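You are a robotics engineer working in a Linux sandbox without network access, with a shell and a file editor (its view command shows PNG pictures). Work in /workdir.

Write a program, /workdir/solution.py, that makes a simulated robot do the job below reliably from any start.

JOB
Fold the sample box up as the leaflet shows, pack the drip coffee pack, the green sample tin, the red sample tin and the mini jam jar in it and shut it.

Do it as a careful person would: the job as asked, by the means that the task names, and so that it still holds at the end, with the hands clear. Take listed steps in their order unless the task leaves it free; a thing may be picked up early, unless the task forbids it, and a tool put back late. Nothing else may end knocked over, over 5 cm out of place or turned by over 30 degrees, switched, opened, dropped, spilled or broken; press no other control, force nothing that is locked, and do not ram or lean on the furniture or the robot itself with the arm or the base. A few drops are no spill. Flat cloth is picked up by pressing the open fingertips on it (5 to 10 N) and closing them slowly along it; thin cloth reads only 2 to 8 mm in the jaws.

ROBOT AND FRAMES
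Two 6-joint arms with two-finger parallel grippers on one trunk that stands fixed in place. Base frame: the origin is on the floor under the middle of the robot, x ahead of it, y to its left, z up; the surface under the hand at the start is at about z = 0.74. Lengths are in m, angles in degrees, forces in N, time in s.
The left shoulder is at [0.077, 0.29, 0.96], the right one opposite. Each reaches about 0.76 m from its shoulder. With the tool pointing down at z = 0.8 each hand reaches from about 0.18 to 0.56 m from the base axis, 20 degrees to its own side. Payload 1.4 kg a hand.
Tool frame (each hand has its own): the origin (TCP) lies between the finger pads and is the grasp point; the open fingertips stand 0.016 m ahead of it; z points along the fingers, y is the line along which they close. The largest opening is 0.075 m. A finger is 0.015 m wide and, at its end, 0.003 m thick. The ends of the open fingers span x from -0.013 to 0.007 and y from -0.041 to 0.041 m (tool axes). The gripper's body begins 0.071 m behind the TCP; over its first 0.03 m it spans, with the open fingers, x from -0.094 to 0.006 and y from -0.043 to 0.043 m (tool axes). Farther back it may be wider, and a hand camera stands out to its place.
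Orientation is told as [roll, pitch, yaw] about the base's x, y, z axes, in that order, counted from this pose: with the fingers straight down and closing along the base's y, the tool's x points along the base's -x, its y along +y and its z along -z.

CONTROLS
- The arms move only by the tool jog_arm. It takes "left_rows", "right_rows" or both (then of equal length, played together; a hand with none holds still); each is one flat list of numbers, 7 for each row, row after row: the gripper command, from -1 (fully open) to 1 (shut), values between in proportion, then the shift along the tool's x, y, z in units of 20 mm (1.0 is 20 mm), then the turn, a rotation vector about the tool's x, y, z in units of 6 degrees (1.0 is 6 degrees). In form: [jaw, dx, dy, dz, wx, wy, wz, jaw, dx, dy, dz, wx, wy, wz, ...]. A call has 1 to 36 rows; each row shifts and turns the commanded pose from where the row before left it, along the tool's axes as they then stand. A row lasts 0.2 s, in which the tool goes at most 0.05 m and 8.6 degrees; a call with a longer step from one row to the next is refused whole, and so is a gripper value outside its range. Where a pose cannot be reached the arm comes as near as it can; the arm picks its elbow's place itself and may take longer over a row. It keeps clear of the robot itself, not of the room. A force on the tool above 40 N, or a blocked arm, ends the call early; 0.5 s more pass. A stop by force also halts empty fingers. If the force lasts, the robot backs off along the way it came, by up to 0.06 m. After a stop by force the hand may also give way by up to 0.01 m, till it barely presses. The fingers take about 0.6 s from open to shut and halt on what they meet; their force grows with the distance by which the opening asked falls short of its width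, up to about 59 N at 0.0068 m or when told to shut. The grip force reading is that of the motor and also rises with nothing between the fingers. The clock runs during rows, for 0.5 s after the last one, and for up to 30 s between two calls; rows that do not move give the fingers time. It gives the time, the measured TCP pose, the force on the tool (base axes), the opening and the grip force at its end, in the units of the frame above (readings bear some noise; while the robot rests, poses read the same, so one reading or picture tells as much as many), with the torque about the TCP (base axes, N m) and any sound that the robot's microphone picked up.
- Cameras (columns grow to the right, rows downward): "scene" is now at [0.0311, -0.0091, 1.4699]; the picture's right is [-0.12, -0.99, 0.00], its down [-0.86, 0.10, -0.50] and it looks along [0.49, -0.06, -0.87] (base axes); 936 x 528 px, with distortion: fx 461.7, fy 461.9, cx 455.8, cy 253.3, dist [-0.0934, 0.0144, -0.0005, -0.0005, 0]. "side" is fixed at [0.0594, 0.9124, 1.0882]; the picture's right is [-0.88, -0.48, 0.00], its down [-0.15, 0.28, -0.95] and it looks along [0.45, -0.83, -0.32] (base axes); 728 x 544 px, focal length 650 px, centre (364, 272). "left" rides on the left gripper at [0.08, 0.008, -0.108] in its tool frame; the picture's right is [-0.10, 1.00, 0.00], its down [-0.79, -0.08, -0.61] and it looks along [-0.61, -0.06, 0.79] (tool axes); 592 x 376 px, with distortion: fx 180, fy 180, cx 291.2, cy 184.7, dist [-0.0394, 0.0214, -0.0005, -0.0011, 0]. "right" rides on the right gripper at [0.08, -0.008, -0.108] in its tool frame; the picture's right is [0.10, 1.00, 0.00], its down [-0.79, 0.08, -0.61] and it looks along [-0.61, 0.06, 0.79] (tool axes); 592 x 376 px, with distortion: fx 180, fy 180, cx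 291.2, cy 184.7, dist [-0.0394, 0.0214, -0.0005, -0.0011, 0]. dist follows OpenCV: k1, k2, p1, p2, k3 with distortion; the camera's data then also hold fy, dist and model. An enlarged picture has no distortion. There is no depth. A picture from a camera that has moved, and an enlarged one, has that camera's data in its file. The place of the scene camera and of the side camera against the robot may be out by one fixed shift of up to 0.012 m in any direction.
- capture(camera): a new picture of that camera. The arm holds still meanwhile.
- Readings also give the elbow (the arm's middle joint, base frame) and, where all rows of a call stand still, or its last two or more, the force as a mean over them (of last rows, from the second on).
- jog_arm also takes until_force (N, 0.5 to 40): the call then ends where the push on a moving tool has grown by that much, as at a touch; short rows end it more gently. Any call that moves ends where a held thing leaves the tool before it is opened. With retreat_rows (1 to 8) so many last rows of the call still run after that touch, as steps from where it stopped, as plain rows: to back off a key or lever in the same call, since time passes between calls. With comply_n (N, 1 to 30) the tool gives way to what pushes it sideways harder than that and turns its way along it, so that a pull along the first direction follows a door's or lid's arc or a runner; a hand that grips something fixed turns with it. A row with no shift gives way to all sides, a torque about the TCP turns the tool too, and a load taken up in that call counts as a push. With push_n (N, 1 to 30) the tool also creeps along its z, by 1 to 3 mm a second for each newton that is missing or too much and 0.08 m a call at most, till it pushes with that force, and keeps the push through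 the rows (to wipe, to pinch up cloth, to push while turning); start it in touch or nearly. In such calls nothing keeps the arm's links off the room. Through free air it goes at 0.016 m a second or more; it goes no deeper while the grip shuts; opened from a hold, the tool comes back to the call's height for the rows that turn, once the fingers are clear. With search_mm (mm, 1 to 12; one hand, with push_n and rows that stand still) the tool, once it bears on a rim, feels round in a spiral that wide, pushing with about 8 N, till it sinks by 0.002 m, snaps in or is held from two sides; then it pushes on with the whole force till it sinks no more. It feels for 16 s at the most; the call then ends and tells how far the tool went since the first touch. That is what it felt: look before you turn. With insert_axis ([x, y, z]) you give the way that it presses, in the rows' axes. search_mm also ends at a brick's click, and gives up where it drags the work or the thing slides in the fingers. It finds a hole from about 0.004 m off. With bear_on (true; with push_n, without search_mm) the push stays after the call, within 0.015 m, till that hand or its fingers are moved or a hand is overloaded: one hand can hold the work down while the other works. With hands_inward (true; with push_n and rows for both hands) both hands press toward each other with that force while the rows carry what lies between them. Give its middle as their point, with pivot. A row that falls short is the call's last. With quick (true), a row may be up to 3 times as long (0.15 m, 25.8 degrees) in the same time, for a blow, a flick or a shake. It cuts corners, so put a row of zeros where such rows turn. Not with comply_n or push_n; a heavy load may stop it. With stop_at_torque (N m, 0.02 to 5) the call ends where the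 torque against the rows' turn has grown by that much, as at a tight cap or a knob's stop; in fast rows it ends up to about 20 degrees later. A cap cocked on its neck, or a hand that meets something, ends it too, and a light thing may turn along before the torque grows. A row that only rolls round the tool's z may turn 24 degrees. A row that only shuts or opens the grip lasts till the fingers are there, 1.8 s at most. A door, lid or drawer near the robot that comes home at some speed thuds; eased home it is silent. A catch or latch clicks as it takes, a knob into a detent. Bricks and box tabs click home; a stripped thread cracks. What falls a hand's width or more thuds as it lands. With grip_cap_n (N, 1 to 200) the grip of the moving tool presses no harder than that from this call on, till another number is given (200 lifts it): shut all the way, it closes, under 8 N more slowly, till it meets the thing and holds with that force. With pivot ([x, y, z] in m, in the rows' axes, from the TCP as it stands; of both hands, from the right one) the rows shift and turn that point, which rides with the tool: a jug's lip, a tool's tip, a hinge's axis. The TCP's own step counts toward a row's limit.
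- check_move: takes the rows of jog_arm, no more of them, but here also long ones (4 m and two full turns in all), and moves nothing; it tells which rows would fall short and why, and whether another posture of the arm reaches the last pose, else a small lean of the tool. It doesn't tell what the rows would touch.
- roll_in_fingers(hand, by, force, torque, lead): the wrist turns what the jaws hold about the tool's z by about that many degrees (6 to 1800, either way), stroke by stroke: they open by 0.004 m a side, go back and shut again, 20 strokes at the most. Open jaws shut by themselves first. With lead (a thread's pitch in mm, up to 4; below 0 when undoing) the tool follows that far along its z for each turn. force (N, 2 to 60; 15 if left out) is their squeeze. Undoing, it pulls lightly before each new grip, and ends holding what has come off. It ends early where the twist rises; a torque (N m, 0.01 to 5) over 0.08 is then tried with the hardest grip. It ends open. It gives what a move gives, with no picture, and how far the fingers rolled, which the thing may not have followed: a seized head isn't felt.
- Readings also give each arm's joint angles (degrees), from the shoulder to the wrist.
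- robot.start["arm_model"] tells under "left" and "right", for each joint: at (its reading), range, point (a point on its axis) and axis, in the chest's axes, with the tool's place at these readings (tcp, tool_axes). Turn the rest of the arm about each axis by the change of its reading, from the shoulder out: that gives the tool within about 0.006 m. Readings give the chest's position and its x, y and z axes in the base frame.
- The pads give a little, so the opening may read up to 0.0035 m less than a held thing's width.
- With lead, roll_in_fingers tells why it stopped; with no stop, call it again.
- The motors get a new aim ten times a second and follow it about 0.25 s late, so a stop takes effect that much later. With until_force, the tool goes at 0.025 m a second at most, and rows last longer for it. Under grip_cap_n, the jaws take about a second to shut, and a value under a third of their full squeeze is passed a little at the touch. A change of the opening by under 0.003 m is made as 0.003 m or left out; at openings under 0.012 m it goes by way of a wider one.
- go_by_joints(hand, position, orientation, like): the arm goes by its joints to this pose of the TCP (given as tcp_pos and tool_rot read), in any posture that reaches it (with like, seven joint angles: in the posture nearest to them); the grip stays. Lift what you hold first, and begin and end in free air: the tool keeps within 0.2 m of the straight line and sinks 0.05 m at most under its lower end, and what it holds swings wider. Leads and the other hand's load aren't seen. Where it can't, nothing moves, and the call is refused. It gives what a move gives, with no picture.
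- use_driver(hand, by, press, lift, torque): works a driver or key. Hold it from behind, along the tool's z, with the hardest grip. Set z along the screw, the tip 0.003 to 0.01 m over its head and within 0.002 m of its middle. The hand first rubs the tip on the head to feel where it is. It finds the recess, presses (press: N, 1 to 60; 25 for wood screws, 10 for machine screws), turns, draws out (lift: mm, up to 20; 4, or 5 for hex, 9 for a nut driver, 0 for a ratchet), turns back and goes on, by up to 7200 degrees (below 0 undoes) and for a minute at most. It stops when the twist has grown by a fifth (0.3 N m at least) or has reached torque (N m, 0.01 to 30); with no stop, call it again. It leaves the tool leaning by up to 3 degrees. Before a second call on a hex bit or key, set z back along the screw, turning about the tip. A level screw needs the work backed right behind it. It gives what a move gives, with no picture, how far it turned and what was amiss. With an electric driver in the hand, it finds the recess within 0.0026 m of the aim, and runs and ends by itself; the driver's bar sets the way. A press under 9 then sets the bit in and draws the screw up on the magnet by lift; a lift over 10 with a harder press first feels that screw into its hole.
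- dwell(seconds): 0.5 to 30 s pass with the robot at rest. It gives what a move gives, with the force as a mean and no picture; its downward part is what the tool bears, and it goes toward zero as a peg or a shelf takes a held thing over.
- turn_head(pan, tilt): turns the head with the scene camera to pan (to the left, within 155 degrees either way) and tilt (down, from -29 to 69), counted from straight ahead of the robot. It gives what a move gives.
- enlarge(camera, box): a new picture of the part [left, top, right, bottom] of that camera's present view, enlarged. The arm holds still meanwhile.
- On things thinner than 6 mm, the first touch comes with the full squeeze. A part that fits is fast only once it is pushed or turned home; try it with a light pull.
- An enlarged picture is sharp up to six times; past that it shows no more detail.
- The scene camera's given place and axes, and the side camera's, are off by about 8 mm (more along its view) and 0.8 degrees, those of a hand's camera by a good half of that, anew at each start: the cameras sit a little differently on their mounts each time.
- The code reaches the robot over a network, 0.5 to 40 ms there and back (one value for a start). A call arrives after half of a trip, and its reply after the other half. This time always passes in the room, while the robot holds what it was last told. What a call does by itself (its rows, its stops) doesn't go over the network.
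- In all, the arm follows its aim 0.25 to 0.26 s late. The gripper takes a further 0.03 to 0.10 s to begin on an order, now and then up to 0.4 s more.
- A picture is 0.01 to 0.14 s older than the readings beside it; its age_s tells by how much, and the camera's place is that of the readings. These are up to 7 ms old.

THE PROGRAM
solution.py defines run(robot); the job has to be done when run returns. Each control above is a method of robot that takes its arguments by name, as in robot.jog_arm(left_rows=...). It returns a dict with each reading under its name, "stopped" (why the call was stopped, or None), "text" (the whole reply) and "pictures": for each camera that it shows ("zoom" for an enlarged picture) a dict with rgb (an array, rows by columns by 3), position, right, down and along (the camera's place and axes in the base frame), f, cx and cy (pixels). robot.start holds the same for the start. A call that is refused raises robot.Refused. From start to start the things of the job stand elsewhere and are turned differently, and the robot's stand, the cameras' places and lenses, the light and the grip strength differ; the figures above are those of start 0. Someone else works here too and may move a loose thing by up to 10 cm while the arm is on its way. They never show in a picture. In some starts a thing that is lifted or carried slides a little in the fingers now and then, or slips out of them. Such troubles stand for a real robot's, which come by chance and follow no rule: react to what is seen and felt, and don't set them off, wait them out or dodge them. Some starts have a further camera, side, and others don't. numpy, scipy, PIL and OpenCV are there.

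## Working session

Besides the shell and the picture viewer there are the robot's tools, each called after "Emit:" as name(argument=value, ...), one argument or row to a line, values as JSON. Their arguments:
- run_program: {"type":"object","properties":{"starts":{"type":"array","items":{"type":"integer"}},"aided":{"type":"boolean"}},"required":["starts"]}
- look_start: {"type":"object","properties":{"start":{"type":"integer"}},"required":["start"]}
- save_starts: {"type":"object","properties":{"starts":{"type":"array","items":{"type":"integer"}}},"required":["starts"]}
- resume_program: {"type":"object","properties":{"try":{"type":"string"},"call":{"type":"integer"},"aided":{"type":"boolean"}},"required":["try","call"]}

Start 0 reads:
time_s: 0.0
left_tcp_pos: [0.3043, 0.1346, 1.0007]
left_tool_rot: [-0.4, 0.1, -0.2]
left_wrist_force: [0.6, -1.0, 0.0]
left_ft_torque: [0.03, -0.01, 0.0]
left_opening: 0.0749
left_grasp_force: 0.0
left_joint angles: [29.7, 13.3, 0.0, 85.0, 81.6, 89.6, 29.5]
left_elbow: [0.1299, 0.26, 1.2172]
right_tcp_pos: [0.3506, -0.1801, 0.952]
right_tool_rot: [0.2, 0.1, 0.0]
right_wrist_force: [-0.4, -0.4, 0.7]
right_ft_torque: [0.02, 0.02, 0.0]
right_opening: 0.0749
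right_grasp_force: 0.0
right_joint angles: [19.6, 18.5, 0.0, 89.3, 72.2, 89.8, 19.5]
right_elbow: [0.158, -0.2649, 1.2099]
chest position: [-0.0001, 0.0002, 0.96]
chest axes: [[1.0, 0.0, 0.0], [0.0, 1.0, 0.0], [0.0, 0.0, 1.0]]
head pan, tilt: [-6.8, 60.1]
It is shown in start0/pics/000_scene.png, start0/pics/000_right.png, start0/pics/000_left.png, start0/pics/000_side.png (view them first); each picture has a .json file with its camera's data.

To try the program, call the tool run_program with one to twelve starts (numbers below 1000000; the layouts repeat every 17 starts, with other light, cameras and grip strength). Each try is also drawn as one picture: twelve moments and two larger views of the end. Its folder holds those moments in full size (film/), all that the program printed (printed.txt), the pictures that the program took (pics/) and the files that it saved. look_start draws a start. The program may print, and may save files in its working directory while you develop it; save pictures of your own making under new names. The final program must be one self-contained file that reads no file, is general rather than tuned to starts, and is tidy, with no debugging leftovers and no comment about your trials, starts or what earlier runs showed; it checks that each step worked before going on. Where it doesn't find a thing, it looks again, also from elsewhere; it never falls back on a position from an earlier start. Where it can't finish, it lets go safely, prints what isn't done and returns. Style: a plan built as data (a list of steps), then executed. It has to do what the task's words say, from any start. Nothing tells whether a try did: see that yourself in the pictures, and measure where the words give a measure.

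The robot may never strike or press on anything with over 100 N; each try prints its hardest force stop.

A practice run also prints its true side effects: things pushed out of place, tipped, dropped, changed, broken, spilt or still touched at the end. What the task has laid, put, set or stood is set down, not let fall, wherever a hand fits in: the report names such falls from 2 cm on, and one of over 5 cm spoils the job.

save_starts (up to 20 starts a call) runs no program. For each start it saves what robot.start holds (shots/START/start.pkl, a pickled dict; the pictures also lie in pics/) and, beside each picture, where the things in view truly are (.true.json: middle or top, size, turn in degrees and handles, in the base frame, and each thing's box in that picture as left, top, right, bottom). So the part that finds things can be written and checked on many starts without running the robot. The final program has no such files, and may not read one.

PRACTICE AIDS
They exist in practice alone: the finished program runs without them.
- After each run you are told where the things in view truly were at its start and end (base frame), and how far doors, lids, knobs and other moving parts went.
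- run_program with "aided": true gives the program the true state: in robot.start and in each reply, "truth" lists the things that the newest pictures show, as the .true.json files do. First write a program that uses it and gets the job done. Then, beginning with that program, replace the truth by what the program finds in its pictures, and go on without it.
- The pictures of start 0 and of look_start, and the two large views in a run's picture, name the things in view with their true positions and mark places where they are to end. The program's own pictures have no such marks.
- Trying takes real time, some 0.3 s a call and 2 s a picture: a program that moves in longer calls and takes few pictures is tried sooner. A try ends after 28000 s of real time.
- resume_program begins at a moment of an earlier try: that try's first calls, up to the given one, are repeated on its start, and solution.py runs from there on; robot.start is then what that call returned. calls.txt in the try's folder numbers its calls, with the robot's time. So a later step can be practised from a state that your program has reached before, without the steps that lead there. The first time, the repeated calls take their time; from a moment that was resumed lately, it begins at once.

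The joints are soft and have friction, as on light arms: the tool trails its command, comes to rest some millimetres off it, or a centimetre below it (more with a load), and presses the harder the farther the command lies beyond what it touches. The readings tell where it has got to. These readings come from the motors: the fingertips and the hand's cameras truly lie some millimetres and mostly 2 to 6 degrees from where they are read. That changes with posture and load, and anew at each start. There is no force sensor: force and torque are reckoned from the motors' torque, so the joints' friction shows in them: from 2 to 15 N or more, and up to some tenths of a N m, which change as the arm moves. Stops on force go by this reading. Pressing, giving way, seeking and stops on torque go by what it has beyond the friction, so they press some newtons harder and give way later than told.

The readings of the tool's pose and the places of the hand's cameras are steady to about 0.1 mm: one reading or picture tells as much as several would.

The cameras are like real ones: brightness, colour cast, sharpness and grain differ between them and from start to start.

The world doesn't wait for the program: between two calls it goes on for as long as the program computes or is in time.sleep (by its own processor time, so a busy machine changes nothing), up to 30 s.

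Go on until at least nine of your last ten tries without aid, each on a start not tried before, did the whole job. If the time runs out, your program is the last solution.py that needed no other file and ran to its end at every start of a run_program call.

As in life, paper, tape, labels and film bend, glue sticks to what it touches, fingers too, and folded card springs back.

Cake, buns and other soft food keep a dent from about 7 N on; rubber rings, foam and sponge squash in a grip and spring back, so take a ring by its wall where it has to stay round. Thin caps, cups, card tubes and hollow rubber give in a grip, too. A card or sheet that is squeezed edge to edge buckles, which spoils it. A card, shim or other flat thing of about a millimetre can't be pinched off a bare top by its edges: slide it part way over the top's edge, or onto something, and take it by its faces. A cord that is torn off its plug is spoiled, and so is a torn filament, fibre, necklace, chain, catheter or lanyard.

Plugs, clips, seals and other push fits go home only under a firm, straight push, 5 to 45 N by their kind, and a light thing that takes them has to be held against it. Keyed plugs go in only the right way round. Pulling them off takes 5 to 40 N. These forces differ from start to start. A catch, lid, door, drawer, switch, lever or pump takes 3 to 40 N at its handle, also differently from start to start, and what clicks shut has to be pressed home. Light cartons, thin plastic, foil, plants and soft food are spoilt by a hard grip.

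```bash
cd /workdir; ls -laR . | head -50; cat start0/pics/*.json; nproc; free -g; python3 -c "import cv2, scipy, numpy; print(cv2.__version__, scipy.__version__, numpy.__version__)"
```

```text
.:
total 16
drwxr-xr-x  4 agent agent 4096 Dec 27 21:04 .
drwxr-xr-x 22 root  root  4096 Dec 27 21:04 ..
drwxr-xr-x  2 agent agent 4096 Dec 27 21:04 pics
drwxr-xr-x  3 agent agent 4096 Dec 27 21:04 start0

./pics:
total 8
drwxr-xr-x 2 agent agent 4096 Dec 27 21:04 .
drwxr-xr-x 4 agent agent 4096 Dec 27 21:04 ..

./start0:
total 12
drwxr-xr-x 3 agent agent 4096 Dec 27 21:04 .
drwxr-xr-x 4 agent agent 4096 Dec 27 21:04 ..
drwxr-xr-x 2 agent agent 4096 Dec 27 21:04 pics

./start0/pics:
total 1748
drwxr-xr-x 2 agent agent   4096 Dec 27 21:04 .
drwxr-xr-x 3 agent agent   4096 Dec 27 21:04 ..
-rw-r--r-- 1 agent agent    276 Jan  1  1970 000_left.json
-rw-r--r-- 1 agent agent 278527 Jan  1  1970 000_left.png
-rw-r--r-- 1 agent agent    277 Jan  1  1970 000_right.json
-rw-r--r-- 1 agent agent 286117 Jan  1  1970 000_right.png
-rw-r--r-- 1 agent agent    277 Jan  1  1970 000_scene.json
-rw-r--r-- 1 agent agent 598161 Jan  1  1970 000_scene.png
-rw-r--r-- 1 agent agent    197 Jan  1  1970 000_side.json
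-rw-r--r-- 1 agent agent 597057 Jan  1  1970 000_side.png
{"position": [0.224, 0.1441, 1.1087], "right": [0.1007, 0.9949, -0.008], "down": [0.7876, -0.0748, 0.6116], "along": [0.608, -0.0679, -0.791], "f": 180.0, "cx": 291.2, "cy": 184.7, "fy": 180.0, "dist": [-0.0394, 0.0214, -0.0005, -0.0011, 0], "model": "radial", "age_s": 0.025}{"position": [0.2712, -0.1885, 1.06], "right": [-0.0994, 0.9951, 0.0029], "down": [0.7876, 0.0769, 0.6114], "along": [0.6081, 0.0631, -0.7914], "f": 180.0, "cx": 291.2, "cy": 184.7, "fy": 180.0, "dist": [-0.0394, 0.0214, -0.0005, -0.0011, 0], "model": "radial", "age_s": 0.038}{"position": [0.0311, -0.0091, 1.4699], "right": [-0.1178, -0.993, 0.0], "down": [-0.861, 0.1022, -0.4983], "along": [0.4948, -0.0587, -0.867], "f": 461.7, "cx": 455.8, "cy": 253.3, "fy": 461.9, "dist": [-0.0934, 0.0144, -0.0005, -0.0005, 0], "model": "radial", "age_s": 0.047}{"position": [0.0594, 0.9124, 1.0882], "right": [-0.8785, -0.4777, 0.0], "down": [-0.1532, 0.2818, -0.9471], "along": [0.4524, -0.8321, -0.3208], "f": 650.1, "cx": 364.0, "cy": 272.0, "age_s": 0.1}2
               total        used        free      shared  buff/cache   available
Mem:               3           0           3           0           0           3
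Swap:              0           0           0
4.12.0 1.16.1 2.3.5
```

View /workdir/start0/pics/000_scene.png

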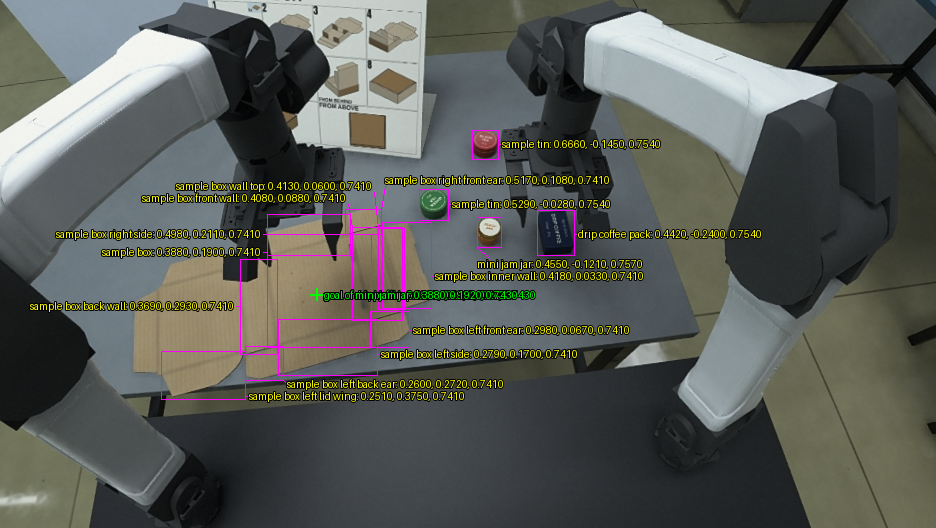

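View /workdir/start0/pics/000_right.png

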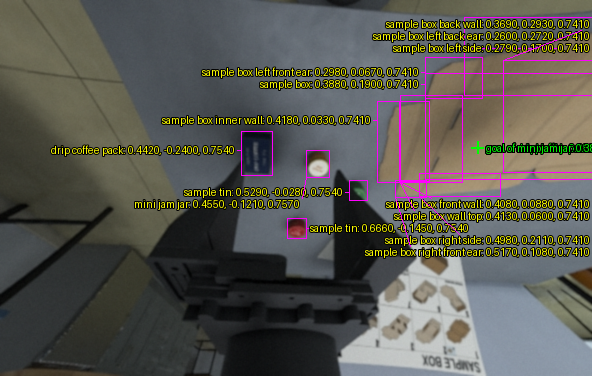

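View /workdir/start0/pics/000_left.png

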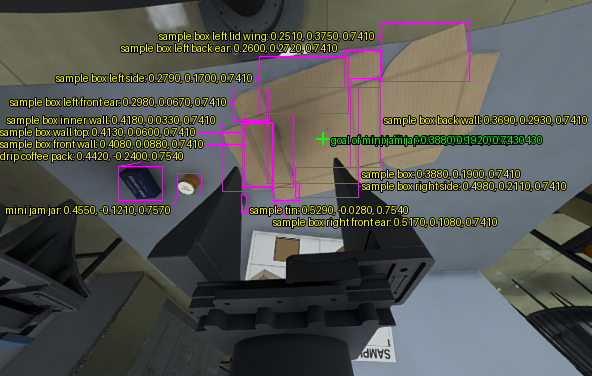

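View /workdir/start0/pics/000_side.png

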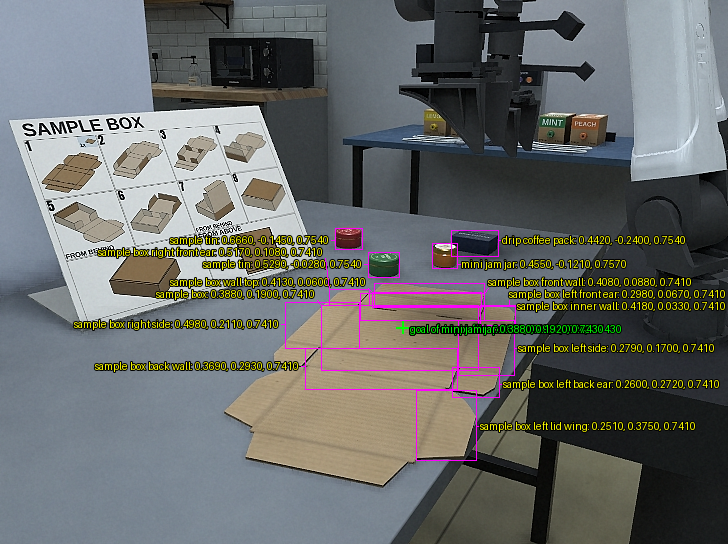

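Emit:
save_starts(
  starts=[0,1,2,3,4,5,6,7,8,9,10,11,12,13,14,15,16],
)

```text
shots/0: start.pkl, pics/000_scene.true.json, pics/000_right.true.json, pics/000_left.true.json, pics/000_side.true.json
shots/1: start.pkl, pics/000_scene.true.json, pics/000_right.true.json, pics/000_left.true.json, pics/000_side.true.json
shots/2: start.pkl, pics/000_scene.true.json, pics/000_right.true.json, pics/000_left.true.json, pics/000_side.true.json
shots/3: start.pkl, pics/000_scene.true.json, pics/000_right.true.json, pics/000_left.true.json, pics/000_side.true.json
shots/4: start.pkl, pics/000_scene.true.json, pics/000_right.true.json, pics/000_left.true.json, pics/000_side.true.json
shots/5: start.pkl, pics/000_scene.true.json, pics/000_right.true.json, pics/000_left.true.json, pics/000_side.true.json
shots/6: start.pkl, pics/000_scene.true.json, pics/000_right.true.json, pics/000_left.true.json, pics/000_side.true.json
shots/7: start.pkl, pics/000_scene.true.json, pics/000_right.true.json, pics/000_left.true.json, pics/000_side.true.json
shots/8: start.pkl, pics/000_scene.true.json, pics/000_right.true.json, pics/000_left.true.json, pics/000_side.true.json
shots/9: start.pkl, pics/000_scene.true.json, pics/000_right.true.json, pics/000_left.true.json, pics/000_side.true.json
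shots/10: start.pkl, pics/000_scene.true.json, pics/000_right.true.json, pics/000_left.true.json, pics/000_side.true.json
shots/11: start.pkl, pics/000_scene.true.json, pics/000_right.true.json, pics/000_left.true.json, pics/000_side.true.json
shots/12: start.pkl, pics/000_scene.true.json, pics/000_right.true.json, pics/000_left.true.json, pics/000_side.true.json
shots/13: start.pkl, pics/000_scene.true.json, pics/000_right.true.json, pics/000_left.true.json, pics/000_side.true.json
shots/14: start.pkl, pics/000_scene.true.json, pics/000_right.true.json, pics/000_left.true.json, pics/000_side.true.json
shots/15: start.pkl, pics/000_scene.true.json, pics/000_right.true.json, pics/000_left.true.json, pics/000_side.true.json
shots/16: start.pkl, pics/000_scene.true.json, pics/000_right.true.json, pics/000_left.true.json, pics/000_side.true.json
```

```bash
cd /workdir; ls shots/0/pics; cat shots/0/pics/000_scene.true.json; echo; python3 -c "
import pickle
s=pickle.load(open('shots/0/start.pkl','rb'))
for k,v in s.items():
    if k=='pictures':
        for kk,vv in v.items(): print(kk,{a:(b if a!='rgb' else b.shape) for a,b in vv.items()})
    else: print(k,repr(v))
"; pip list 2>/dev/null
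```

```text
000_left.json
000_left.png
000_left.true.json
000_right.json
000_right.png
000_right.true.json
000_scene.json
000_scene.png
000_scene.true.json
000_side.json
000_side.png
000_side.true.json
{"time_s": 0.0, "things": [{"name": "sample box", "centre": [0.388, 0.19, 0.741], "size": [0.173, 0.158, 0.003], "yaw": 11.0, "tilt": 0, "foot_top_z": [0.74, 0.743], "box": [267, 234, 371, 347]}, {"name": "drip coffee pack", "centre": [0.442, -0.24, 0.754], "size": [0.076, 0.05, 0.028], "yaw": 178.0, "tilt": 0, "foot_top_z": [0.74, 0.768], "box": [537, 210, 574, 255]}, {"name": "sample box inside", "top": [0.388, 0.192, 0.743], "size": [0.146, 0.121], "yaw": 11.0}, {"name": "sample tin", "centre": [0.529, -0.028, 0.754], "size": [0.052, 0.052, 0.029], "yaw": 130.0, "tilt": 0, "foot_top_z": [0.74, 0.769], "box": [419, 189, 448, 220]}, {"name": "sample tin", "centre": [0.666, -0.145, 0.754], "size": [0.052, 0.052, 0.029], "yaw": -112.0, "tilt": 0, "foot_top_z": [0.74, 0.769], "box": [472, 130, 498, 159]}, {"name": "mini jam jar", "centre": [0.455, -0.121, 0.757], "size": [0.043, 0.043, 0.034], "yaw": -110.0, "tilt": 0, "foot_top_z": [0.74, 0.774], "box": [477, 217, 501, 247]}, {"name": "sample box left side", "centre": [0.279, 0.17, 0.741], "moves": "turns", "axis": [-0.19, 0.98, 0.0], "pivot": [0.303, 0.174, 0.741], "now": 0.0, "shut_open": [90.0, 0.0], "box": [278, 319, 377, 375]}, {"name": "sample box left front ear", "centre": [0.298, 0.067, 0.741], "handles": [[0.312, 0.046, 0.741]], "moves": "turns", "axis": [-0.98, -0.19, 0.0], "pivot": [0.292, 0.095, 0.741], "now": -0.0, "shut_open": [90.0, 0.0], "box": [370, 311, 409, 347]}, {"name": "sample box front wall", "centre": [0.408, 0.088, 0.741], "moves": "turns", "axis": [-0.98, -0.19, 0.0], "pivot": [0.403, 0.113, 0.741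], "now": -0.0, "shut_open": [90.0, 0.0], "box": [352, 227, 402, 320]}, {"name": "sample box wall top", "centre": [0.413, 0.06, 0.741], "moves": "turns", "axis": [-0.98, -0.19, 0.0], "pivot": [0.412, 0.064, 0.741], "now": -0.0, "shut_open": [90.0, 0.0], "box": [378, 228, 404, 309]}, {"name": "sample box left back ear", "centre": [0.26, 0.272, 0.741], "handles": [[0.266, 0.295, 0.741]], "moves": "turns", "axis": [0.98, 0.19, 0.0], "pivot": [0.264, 0.244, 0.741], "now": 0.0, "shut_open": [90.0, 0.0], "box": [245, 346, 283, 380]}, {"name": "sample box inner wall", "centre": [0.418, 0.033, 0.741], "handles": [[0.421, 0.016, 0.741]], "moves": "turns", "axis": [-0.98, -0.19, 0.0], "pivot": [0.414, 0.057, 0.741], "now": 0.0, "shut_open": [90.0, 0.0], "box": [382, 222, 431, 308]}, {"name": "sample box back wall", "centre": [0.369, 0.293, 0.741], "moves": "turns", "axis": [0.98, 0.19, 0.0], "pivot": [0.374, 0.268, 0.741], "now": -0.0, "shut_open": [90.0, 0.0], "box": [240, 259, 277, 354]}, {"name": "sample box right side", "centre": [0.498, 0.211, 0.741], "moves": "turns", "axis": [0.19, -0.98, 0.0], "pivot": [0.473, 0.206, 0.741], "now": 0.0, "shut_open": [90.0, 0.0], "box": [267, 214, 350, 255]}, {"name": "sample box right front ear", "centre": [0.517, 0.108, 0.741], "handles": [[0.517, 0.085, 0.741]], "moves": "turns", "axis": [-0.98, -0.19, 0.0], "pivot": [0.513, 0.137, 0.741], "now": -0.0, "shut_open": [90.0, 0.0], "box": [345, 209, 381, 234]}, {"name": "sample box left lid wing", "centre": [0.251, 0.375, 0.741], "handles": [[0.234, 0.383, 0.741]], "moves": "turns", "axis": [-0.19, 0.98, 0.0], "pivot": [0.27, 0.375, 0.741], "now": 0.0, "shut_open": [90.0, 0.0], "box": [161, 351, 245, 399]}]}
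stopped None
text 'time_s: 0.0\nleft_tcp_pos: [0.3043, 0.1346, 1.0007]\nleft_tool_rot: [-0.4, 0.1, -0.2]\nleft_wrist_force: [0.6, -1.0, 0.0]\nleft_ft_torque: [0.03, -0.01, 0.0]\nleft_opening: 0.0749\nleft_grasp_force: 0.0\nleft_joint angles: [29.7, 13.3, 0.0, 85.0, 81.6, 89.6, 29.5]\nleft_elbow: [0.1299, 0.26, 1.2172]\nright_tcp_pos: [0.3506, -0.1801, 0.952]\nright_tool_rot: [0.2, 0.1, 0.0]\nright_wrist_force: [-0.4, -0.4, 0.7]\nright_ft_torque: [0.02, 0.02, 0.0]\nright_opening: 0.0749\nright_grasp_force: 0.0\nright_joint angles: [19.6, 18.5, 0.0, 89.3, 72.2, 89.8, 19.5]\nright_elbow: [0.158, -0.2649, 1.2099]\nchest position: [-0.0001, 0.0002, 0.96]\nchest axes: [[1.0, 0.0, 0.0], [0.0, 1.0, 0.0], [0.0, 0.0, 1.0]]\nhead pan, tilt: [-6.8, 60.1]'
time_s 0.0
left_tcp_pos [0.3043, 0.1346, 1.0007]
left_tool_rot [-0.4, 0.1, -0.2]
left_wrist_force [0.6, -1.0, 0.0]
left_ft_torque [0.03, -0.01, 0.0]
left_opening 0.0749
left_grasp_force 0.0
left_joint angles [29.7, 13.3, 0.0, 85.0, 81.6, 89.6, 29.5]
left_elbow [0.1299, 0.26, 1.2172]
right_tcp_pos [0.3506, -0.1801, 0.952]
right_tool_rot [0.2, 0.1, 0.0]
right_wrist_force [-0.4, -0.4, 0.7]
right_ft_torque [0.02, 0.02, 0.0]
right_opening 0.0749
right_grasp_force 0.0
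right_joint angles [19.6, 18.5, 0.0, 89.3, 72.2, 89.8, 19.5]
right_elbow [0.158, -0.2649, 1.2099]
chest position [-0.0001, 0.0002, 0.96]
chest axes [[1.0, 0.0, 0.0], [0.0, 1.0, 0.0], [0.0, 0.0, 1.0]]
head pan, tilt [-6.8, 60.1]
scene {'position': array([ 0.0311, -0.0091,  1.4699]), 'right': array([-0.1178, -0.993 ,  0.    ]), 'down': array([-0.861 ,  0.1022, -0.4983]), 'along': array([ 0.4948, -0.0587, -0.867 ]), 'f': 461.7, 'cx': 455.8, 'cy': 253.3, 'fy': 461.9, 'dist': array([-0.0934,  0.0144, -0.0005, -0.0005,  0.    ]), 'model': 'radial', 'age_s': 0.047, 'rgb': (528, 936, 3)}
right {'position': array([ 0.2712, -0.1885,  1.06  ]), 'right': array([-0.0994,  0.9951,  0.0029]), 'down': array([0.7876, 0.0769, 0.6114]), 'along': array([ 0.6081,  0.0631, -0.7914]), 'f': 180.0, 'cx': 291.2, 'cy': 184.7, 'fy': 180.0, 'dist': array([-0.0394,  0.0214, -0.0005, -0.0011,  0.    ]), 'model': 'radial', 'age_s': 0.038, 'rgb': (376, 592, 3)}
left {'position': array([0.224 , 0.1441, 1.1087]), 'right': array([ 0.1007,  0.9949, -0.008 ]), 'down': array([ 0.7876, -0.0748,  0.6116]), 'along': array([ 0.608 , -0.0679, -0.791 ]), 'f': 180.0, 'cx': 291.2, 'cy': 184.7, 'fy': 180.0, 'dist': array([-0.0394,  0.0214, -0.0005, -0.0011,  0.    ]), 'model': 'radial', 'age_s': 0.025, 'rgb': (376, 592, 3)}
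side {'position': array([0.0594, 0.9124, 1.0882]), 'right': array([-0.8785, -0.4777,  0.    ]), 'down': array([-0.1532,  0.2818, -0.9471]), 'along': array([ 0.4524, -0.8321, -0.3208]), 'f': 650.1, 'cx': 364.0, 'cy': 272.0, 'age_s': 0.1, 'rgb': (544, 728, 3)}
arm_model {'left': {'at': [29.68, 13.33, 0.0, 84.97, 81.57, 89.64, 29.46], 'range': [[-148.0, 173.0], [-88.0, 118.0], [0.0, 0.0], [2.0, 175.0], [-88.0, 88.0], [2.0, 178.0], [-118.0, 118.0]], 'point': [[0.06, 0.3, -0.0409], [0.0774, 0.2901, 0.0], [0.0774, 0.2901, 0.0], [0.1302, 0.2599, 0.2569], [0.3484, 0.1356, 0.2809], [0.3829, 0.116, 0.207], [0.3485, 0.1353, 0.1716]], 'axis': [[0.0, 0.0, -1.0], [0.4952, 0.8688, 0.0], [0.0, 0.0, 0.0], [0.4952, 0.8688, 0.0], [0.4952, 0.8688, 0.0], [0.8688, -0.4952, 0.0023], [0.0011, 0.0067, 1.0]], 'slides': [False, False, False, False, False, False, False], 'tcp': [0.3044, 0.1346, 0.0406], 'tool_axes': [[-1.0, 0.004, 0.0011], [0.004, 1.0, -0.0067], [-0.0011, -0.0067, -1.0]]}, 'right': {'at': [19.58, 18.53, 0.0, 89.32, 72.16, 89.76, 19.54], 'range': [[-148.0, 173.0], [-88.0, 118.0], [0.0, 0.0], [2.0, 175.0], [-88.0, 88.0], [2.0, 178.0], [-118.0, 118.0]], 'point': [[0.06, -0.3, -0.0409], [0.0788, -0.2933, 0.0], [0.0788, -0.2933, 0.0], [0.1579, -0.2652, 0.2503], [0.3949, -0.1808, 0.2324], [0.4321, -0.1676, 0.1584], [0.3949, -0.1807, 0.1231]], 'axis': [[0.0, 0.0, 1.0], [-0.3352, 0.9421, 0.0], [0.0, 0.0, 0.0], [-0.3352, 0.9421, 0.0], [-0.3352, 0.9421, 0.0], [-0.9421, -0.3352, 0.0001], [-0.0014, 0.0039, -1.0]], 'slides': [False, False, False, False, False, False, False], 'tcp': [0.3507, -0.1802, -0.0079], 'tool_axes': [[-1.0, -0.0008, 0.0014], [-0.0008, 1.0, 0.0039], [-0.0014, 0.0039, -1.0]]}}
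```

```bash
cd /workdir; python3 -c "
import json,glob,pickle
for i in range(17):
    d={}
    for c in ['scene','left','right','side']:
        try: t=json.load(open(f'shots/{i}/pics/000_{c}.true.json'))['things']
        except: continue
        for k,x in enumerate(t):
            n=x['name']
            if n=='sample tin': n+=str(x['centre'])
            d[n]=x
    s=pickle.load(open(f'shots/{i}/start.pkl','rb'))
    print(i,s['left_tcp_pos'],s['right_tcp_pos'],s['head pan, tilt'],list(s['pictures']), s['chest position'])
    for n,x in d.items():
        if n.startswith('sample box ') and n!='sample box inside': continue
        print('    ',n,x.get('centre',x.get('top')),x.get('size'),x.get('yaw'))
    print('   ',[n[11:] for n in d if n.startswith('sample box ')])
"
python3 -c "
from PIL import Image
ims=[Image.open(f'shots/{i}/pics/000_scene.png') for i in range(17)]
for k in range(3):
    W=Image.new('RGB',(936*2,528*3))
    for j,im in enumerate(ims[k*6:k*6+6]):
        W.paste(im,((j%2)*936,(j//2)*528))
    W.save(f'/workdir/m{k}.png')
"
```

```text
0 [0.3043, 0.1346, 1.0007] [0.3506, -0.1801, 0.952] [-6.8, 60.1] ['scene', 'right', 'left', 'side'] [-0.0001, 0.0002, 0.96]
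     sample box [0.388, 0.19, 0.741] [0.173, 0.158, 0.003] 11.0
     drip coffee pack [0.442, -0.24, 0.754] [0.076, 0.05, 0.028] 178.0
     sample box inside [0.388, 0.192, 0.743] [0.146, 0.121] 11.0
     sample tin[0.529, -0.028, 0.754] [0.529, -0.028, 0.754] [0.052, 0.052, 0.029] 130.0
     sample tin[0.666, -0.145, 0.754] [0.666, -0.145, 0.754] [0.052, 0.052, 0.029] -112.0
     mini jam jar [0.455, -0.121, 0.757] [0.043, 0.043, 0.034] -110.0
    ['inside', 'left side', 'left front ear', 'front wall', 'wall top', 'left back ear', 'inner wall', 'back wall', 'right side', 'right front ear', 'left lid wing']
1 [0.2655, 0.0593, 1.0091] [0.311, -0.2424, 0.9524] [-3.5, 63.6] ['scene', 'right', 'left', 'side'] [-0.0, -0.0001, 0.96]
     sample box [0.365, 0.077, 0.741] [0.173, 0.158, 0.003] 9.0
     drip coffee pack [0.269, -0.268, 0.754] [0.076, 0.05, 0.028] -153.0
     sample box inside [0.365, 0.079, 0.743] [0.146, 0.121] 9.0
     sample tin[0.543, -0.178, 0.754] [0.543, -0.178, 0.754] [0.052, 0.052, 0.029] -13.0
     sample tin[0.379, -0.226, 0.754] [0.379, -0.226, 0.754] [0.052, 0.052, 0.029] 1.0
     mini jam jar [0.284, -0.163, 0.757] [0.043, 0.043, 0.034] 156.0
    ['inside', 'left side', 'inner wall', 'left front ear', 'left back ear', 'wall top', 'front wall', 'back wall', 'left lid wing', 'right side', 'lid']
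2 [0.2659, 0.0579, 1.0013] [0.3311, -0.2138, 0.998] [-12.6, 49.9] ['scene', 'right', 'left', 'side'] [0.0001, -0.0001, 0.96]
     sample box [0.479, 0.123, 0.741] [0.173, 0.158, 0.003] -27.0
     drip coffee pack [0.489, -0.297, 0.754] [0.076, 0.05, 0.028] 61.0
     sample box inside [0.48, 0.124, 0.743] [0.146, 0.121] -27.0
     sample tin[0.624, -0.115, 0.754] [0.624, -0.115, 0.754] [0.052, 0.052, 0.029] -159.0
     sample tin[0.361, -0.121, 0.754] [0.361, -0.121, 0.754] [0.052, 0.052, 0.029] 11.0
     mini jam jar [0.397, -0.198, 0.757] [0.043, 0.043, 0.034] 133.0
    ['inside', 'left front ear', 'inner wall', 'wall top', 'front wall', 'left side', 'right front ear', 'left back ear', 'right side', 'back wall']
3 [0.2702, 0.0411, 0.9529] [0.3454, -0.1906, 0.9522] [-5.9, 60.4] ['scene', 'right', 'left', 'side'] [0.0001, 0.0001, 0.96]
     sample box [0.406, 0.128, 0.741] [0.173, 0.158, 0.003] 39.0
     drip coffee pack [0.535, -0.156, 0.754] [0.076, 0.05, 0.028] 20.0
     sample box inside [0.405, 0.13, 0.743] [0.146, 0.121] 39.0
     sample tin[0.346, -0.12, 0.754] [0.346, -0.12, 0.754] [0.052, 0.052, 0.029] -13.0
     sample tin[0.267, -0.307, 0.754] [0.267, -0.307, 0.754] [0.052, 0.052, 0.029] 89.0
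     mini jam jar [0.428, -0.258, 0.757] [0.043, 0.043, 0.034] -130.0
    ['inside', 'left side', 'left back ear', 'left front ear', 'back wall', 'left lid wing', 'front wall', 'wall top', 'inner wall', 'lid', 'right side']
4 [0.3459, 0.192, 0.9525] [0.2995, -0.1452, 0.9758] [15.7, 63.6] ['scene', 'right', 'left', 'side'] [-0.0001, 0.0, 0.9599]
     sample box [0.436, 0.275, 0.741] [0.173, 0.158, 0.003] -3.0
     drip coffee pack [0.329, -0.187, 0.754] [0.076, 0.05, 0.028] -93.0
     sample box inside [0.436, 0.277, 0.743] [0.146, 0.121] -3.0
     sample tin[0.542, -0.016, 0.754] [0.542, -0.016, 0.754] [0.052, 0.052, 0.029] 124.0
     sample tin[0.418, -0.19, 0.754] [0.418, -0.19, 0.754] [0.052, 0.052, 0.029] 106.0
     mini jam jar [0.386, -0.043, 0.757] [0.043, 0.043, 0.034] 43.0
    ['inside', 'left front ear', 'front wall', 'left side', 'wall top', 'inner wall', 'left back ear', 'right front ear', 'back wall', 'right side', 'right back ear']
5 [0.2736, 0.0111, 0.9521] [0.2986, -0.257, 1.0298] [-20.3, 49.5] ['scene', 'right', 'left', 'side'] [0.0, 0.0002, 0.9601]
     sample box [0.428, 0.017, 0.741] [0.173, 0.158, 0.003] -19.0
     drip coffee pack [0.536, -0.227, 0.754] [0.076, 0.05, 0.028] -85.0
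     sample box inside [0.428, 0.018, 0.743] [0.146, 0.121] -19.0
     sample tin[0.306, -0.239, 0.754] [0.306, -0.239, 0.754] [0.052, 0.052, 0.029] 66.0
     sample tin[0.651, -0.175, 0.754] [0.651, -0.175, 0.754] [0.052, 0.052, 0.029] -82.0
     mini jam jar [0.404, -0.294, 0.757] [0.043, 0.043, 0.034] -66.0
    ['inside', 'left side', 'left front ear', 'left back ear', 'front wall', 'wall top', 'inner wall', 'back wall', 'left lid wing', 'right side', 'right front ear']
6 [0.3567, 0.1726, 0.9515] [0.3205, -0.0967, 0.952] [-4.2, 63.1] ['scene', 'right', 'left', 'side'] [0.0001, -0.0, 0.96]
     sample box [0.422, 0.237, 0.741] [0.173, 0.158, 0.003] 14.0
     drip coffee pack [0.328, -0.214, 0.754] [0.076, 0.05, 0.028] -99.0
     sample box inside [0.422, 0.238, 0.743] [0.146, 0.121] 14.0
     sample tin[0.421, -0.146, 0.754] [0.421, -0.146, 0.754] [0.052, 0.052, 0.029] 11.0
     sample tin[0.265, -0.031, 0.754] [0.265, -0.031, 0.754] [0.052, 0.052, 0.029] 13.0
     mini jam jar [0.555, 0.018, 0.757] [0.043, 0.043, 0.034] 12.0
    ['inside', 'left side', 'left front ear', 'front wall', 'wall top', 'inner wall', 'left back ear', 'back wall', 'right side', 'right front ear', 'right back ear']
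7 [0.2892, 0.1693, 0.9953] [0.3244, -0.0775, 0.9524] [13.9, 62.8] ['scene', 'right', 'left', 'side'] [-0.0002, 0.0, 0.9601]
     sample box [0.464, 0.292, 0.741] [0.173, 0.158, 0.003] -2.0
     drip coffee pack [0.442, -0.17, 0.754] [0.076, 0.05, 0.028] 165.0
     sample box inside [0.465, 0.294, 0.743] [0.146, 0.121] -2.0
     sample tin[0.531, -0.031, 0.754] [0.531, -0.031, 0.754] [0.052, 0.052, 0.029] 179.0
     sample tin[0.407, -0.069, 0.754] [0.407, -0.069, 0.754] [0.052, 0.052, 0.029] 104.0
     mini jam jar [0.531, 0.048, 0.757] [0.043, 0.043, 0.034] -122.0
    ['inside', 'left front ear', 'left side', 'wall top', 'front wall', 'inner wall', 'left back ear', 'right front ear', 'back wall', 'right side', 'left lid wing']
8 [0.3246, 0.0801, 0.9527] [0.2924, -0.158, 1.0062] [-11.1, 62.0] ['scene', 'right', 'left', 'side'] [0.0, 0.0001, 0.9601]
     sample box [0.483, 0.067, 0.741] [0.173, 0.158, 0.003] 38.0
     drip coffee pack [0.274, -0.02, 0.754] [0.076, 0.05, 0.028] 20.0
     sample box inside [0.482, 0.069, 0.743] [0.146, 0.121] 38.0
     sample tin[0.453, -0.224, 0.754] [0.453, -0.224, 0.754] [0.052, 0.052, 0.029] -139.0
     sample tin[0.378, -0.144, 0.754] [0.378, -0.144, 0.754] [0.052, 0.052, 0.029] -90.0
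     mini jam jar [0.606, -0.135, 0.757] [0.043, 0.043, 0.034] -70.0
    ['inside', 'left back ear', 'left lid wing', 'back wall', 'left side', 'lid', 'lid flap', 'left front ear', 'right back ear', 'right lid wing', 'front wall']
9 [0.3087, 0.1263, 1.0079] [0.319, -0.099, 0.9525] [-4.6, 60.7] ['scene', 'right', 'left', 'side'] [0.0002, -0.0001, 0.96]
     sample box [0.491, 0.194, 0.741] [0.173, 0.158, 0.003] 43.0
     drip coffee pack [0.311, -0.097, 0.754] [0.076, 0.05, 0.028] 128.0
     sample box inside [0.49, 0.195, 0.743] [0.146, 0.121] 43.0
     sample tin[0.364, 0.023, 0.754] [0.364, 0.023, 0.754] [0.052, 0.052, 0.029] -44.0
     sample tin[0.572, -0.14, 0.754] [0.572, -0.14, 0.754] [0.052, 0.052, 0.029] 83.0
     mini jam jar [0.447, -0.096, 0.757] [0.043, 0.043, 0.034] 97.0
    ['inside', 'left back ear', 'left side', 'left front ear', 'left lid wing', 'back wall', 'lid', 'front wall', 'wall top', 'lid flap', 'right back ear']
10 [0.27, 0.0458, 0.9529] [0.3266, -0.2215, 0.9523] [-4.1, 61.9] ['scene', 'right', 'left', 'side'] [-0.0002, -0.0001, 0.96]
     sample box [0.375, 0.133, 0.741] [0.173, 0.158, 0.003] -17.0
     drip coffee pack [0.326, -0.266, 0.754] [0.076, 0.05, 0.028] -36.0
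     sample box inside [0.375, 0.135, 0.743] [0.146, 0.121] -17.0
     sample tin[0.546, -0.169, 0.754] [0.546, -0.169, 0.754] [0.052, 0.052, 0.029] 74.0
     sample tin[0.47, -0.285, 0.754] [0.47, -0.285, 0.754] [0.052, 0.052, 0.029] 63.0
     mini jam jar [0.33, -0.143, 0.757] [0.043, 0.043, 0.034] 97.0
    ['inside', 'left front ear', 'front wall', 'wall top', 'inner wall', 'left side', 'right front ear', 'right side', 'left back ear', 'back wall', 'right back ear']
11 [0.3113, 0.1183, 0.9515] [0.251, -0.109, 1.0175] [28.6, 57.6] ['scene', 'right', 'left', 'side'] [-0.0001, 0.0, 0.96]
     sample box [0.374, 0.197, 0.741] [0.173, 0.158, 0.003] -3.0
     drip coffee pack [0.463, -0.042, 0.754] [0.076, 0.05, 0.028] 95.0
     sample box inside [0.374, 0.198, 0.743] [0.146, 0.121] -3.0
     sample tin[0.578, -0.033, 0.754] [0.578, -0.033, 0.754] [0.052, 0.052, 0.029] 36.0
     sample tin[0.507, -0.136, 0.754] [0.507, -0.136, 0.754] [0.052, 0.052, 0.029] 152.0
     mini jam jar [0.286, -0.149, 0.757] [0.043, 0.043, 0.034] 130.0
    ['inside', 'left front ear', 'front wall', 'wall top', 'left side', 'inner wall', 'right front ear', 'right side', 'left back ear', 'back wall', 'right back ear']
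12 [0.2711, 0.0358, 0.973] [0.3304, -0.3347, 0.9514] [-15.5, 59.6] ['scene', 'right', 'left', 'side'] [0.0001, 0.0001, 0.9601]
     sample box [0.353, 0.104, 0.741] [0.173, 0.158, 0.003] 1.0
     drip coffee pack [0.291, -0.306, 0.754] [0.076, 0.05, 0.028] -16.0
     sample box inside [0.353, 0.105, 0.743] [0.146, 0.121] 1.0
     sample tin[0.35, -0.15, 0.754] [0.35, -0.15, 0.754] [0.052, 0.052, 0.029] 6.0
     sample tin[0.428, -0.322, 0.754] [0.428, -0.322, 0.754] [0.052, 0.052, 0.029] -27.0
     mini jam jar [0.236, -0.138, 0.757] [0.043, 0.043, 0.034] -81.0
    ['inside', 'left front ear', 'left side', 'front wall', 'wall top', 'inner wall', 'left back ear', 'back wall', 'right front ear', 'right side', 'right back ear']
13 [0.3208, 0.2281, 0.9973] [0.3267, -0.0748, 0.9513] [8.4, 58.2] ['scene', 'right', 'left', 'side'] [-0.0002, 0.0001, 0.96]
     sample box [0.504, 0.278, 0.741] [0.173, 0.158, 0.003] 21.0
     drip coffee pack [0.328, -0.077, 0.754] [0.076, 0.05, 0.028] -89.0
     sample box inside [0.504, 0.28, 0.743] [0.146, 0.121] 21.0
     sample tin[0.463, -0.03, 0.754] [0.463, -0.03, 0.754] [0.052, 0.052, 0.029] 137.0
     sample tin[0.31, 0.029, 0.754] [0.31, 0.029, 0.754] [0.052, 0.052, 0.029] 178.0
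     mini jam jar [0.536, 0.051, 0.757] [0.043, 0.043, 0.034] 80.0
    ['inside', 'left side', 'left back ear', 'left front ear', 'left lid wing', 'back wall', 'front wall', 'wall top', 'lid', 'inner wall', 'right side']
14 [0.2735, 0.1913, 1.0209] [0.2654, -0.0612, 1.0065] [23.5, 63.6] ['scene', 'right', 'left', 'side'] [0.0, -0.0001, 0.96]
     sample box [0.337, 0.298, 0.741] [0.173, 0.158, 0.003] 21.0
     drip coffee pack [0.379, -0.083, 0.754] [0.076, 0.05, 0.028] 174.0
     sample box inside [0.337, 0.3, 0.743] [0.146, 0.121] 21.0
     sample tin[0.479, -0.147, 0.754] [0.479, -0.147, 0.754] [0.052, 0.052, 0.029] 91.0
     sample tin[0.542, 0.089, 0.754] [0.542, 0.089, 0.754] [0.052, 0.052, 0.029] -5.0
     mini jam jar [0.287, 0.006, 0.757] [0.043, 0.043, 0.034] -12.0
    ['inside', 'left front ear', 'left side', 'front wall', 'wall top', 'inner wall', 'left back ear', 'back wall', 'right front ear', 'right side', 'right back ear']
15 [0.3288, 0.2166, 0.9532] [0.3488, -0.4973, 0.9514] [8.9, 53.7] ['scene', 'right', 'left', 'side'] [0.0001, 0.0001, 0.9601]
     sample box [0.383, 0.217, 0.741] [0.173, 0.158, 0.003] 26.0
     drip coffee pack [0.446, -0.053, 0.754] [0.076, 0.05, 0.028] 31.0
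     sample box inside [0.383, 0.219, 0.743] [0.146, 0.121] 26.0
     sample tin[0.546, 0.001, 0.754] [0.546, 0.001, 0.754] [0.052, 0.052, 0.029] 141.0
     sample tin[0.648, -0.125, 0.754] [0.648, -0.125, 0.754] [0.052, 0.052, 0.029] 108.0
     mini jam jar [0.359, -0.162, 0.757] [0.043, 0.043, 0.034] -145.0
    ['inside', 'left side', 'back wall', 'left back ear', 'front wall', 'left front ear', 'wall top', 'right side', 'right back ear', 'inner wall', 'lid']
16 [0.2546, 0.0974, 1.0089] [0.3167, -0.1029, 0.9517] [11.4, 62.0] ['scene', 'right', 'left', 'side'] [0.0001, -0.0001, 0.96]
     sample box [0.33, 0.201, 0.741] [0.173, 0.158, 0.003] -4.0
     drip coffee pack [0.34, -0.142, 0.754] [0.076, 0.05, 0.028] -177.0
     sample box inside [0.33, 0.202, 0.743] [0.146, 0.121] -4.0
     sample tin[0.522, -0.167, 0.754] [0.522, -0.167, 0.754] [0.052, 0.052, 0.029] -86.0
     sample tin[0.384, -0.055, 0.754] [0.384, -0.055, 0.754] [0.052, 0.052, 0.029] 156.0
     mini jam jar [0.549, 0.052, 0.757] [0.043, 0.043, 0.034] 116.0
    ['inside', 'inner wall', 'wall top', 'left front ear', 'front wall', 'left side', 'right front ear', 'right side', 'left back ear', 'back wall', 'right back ear']
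```

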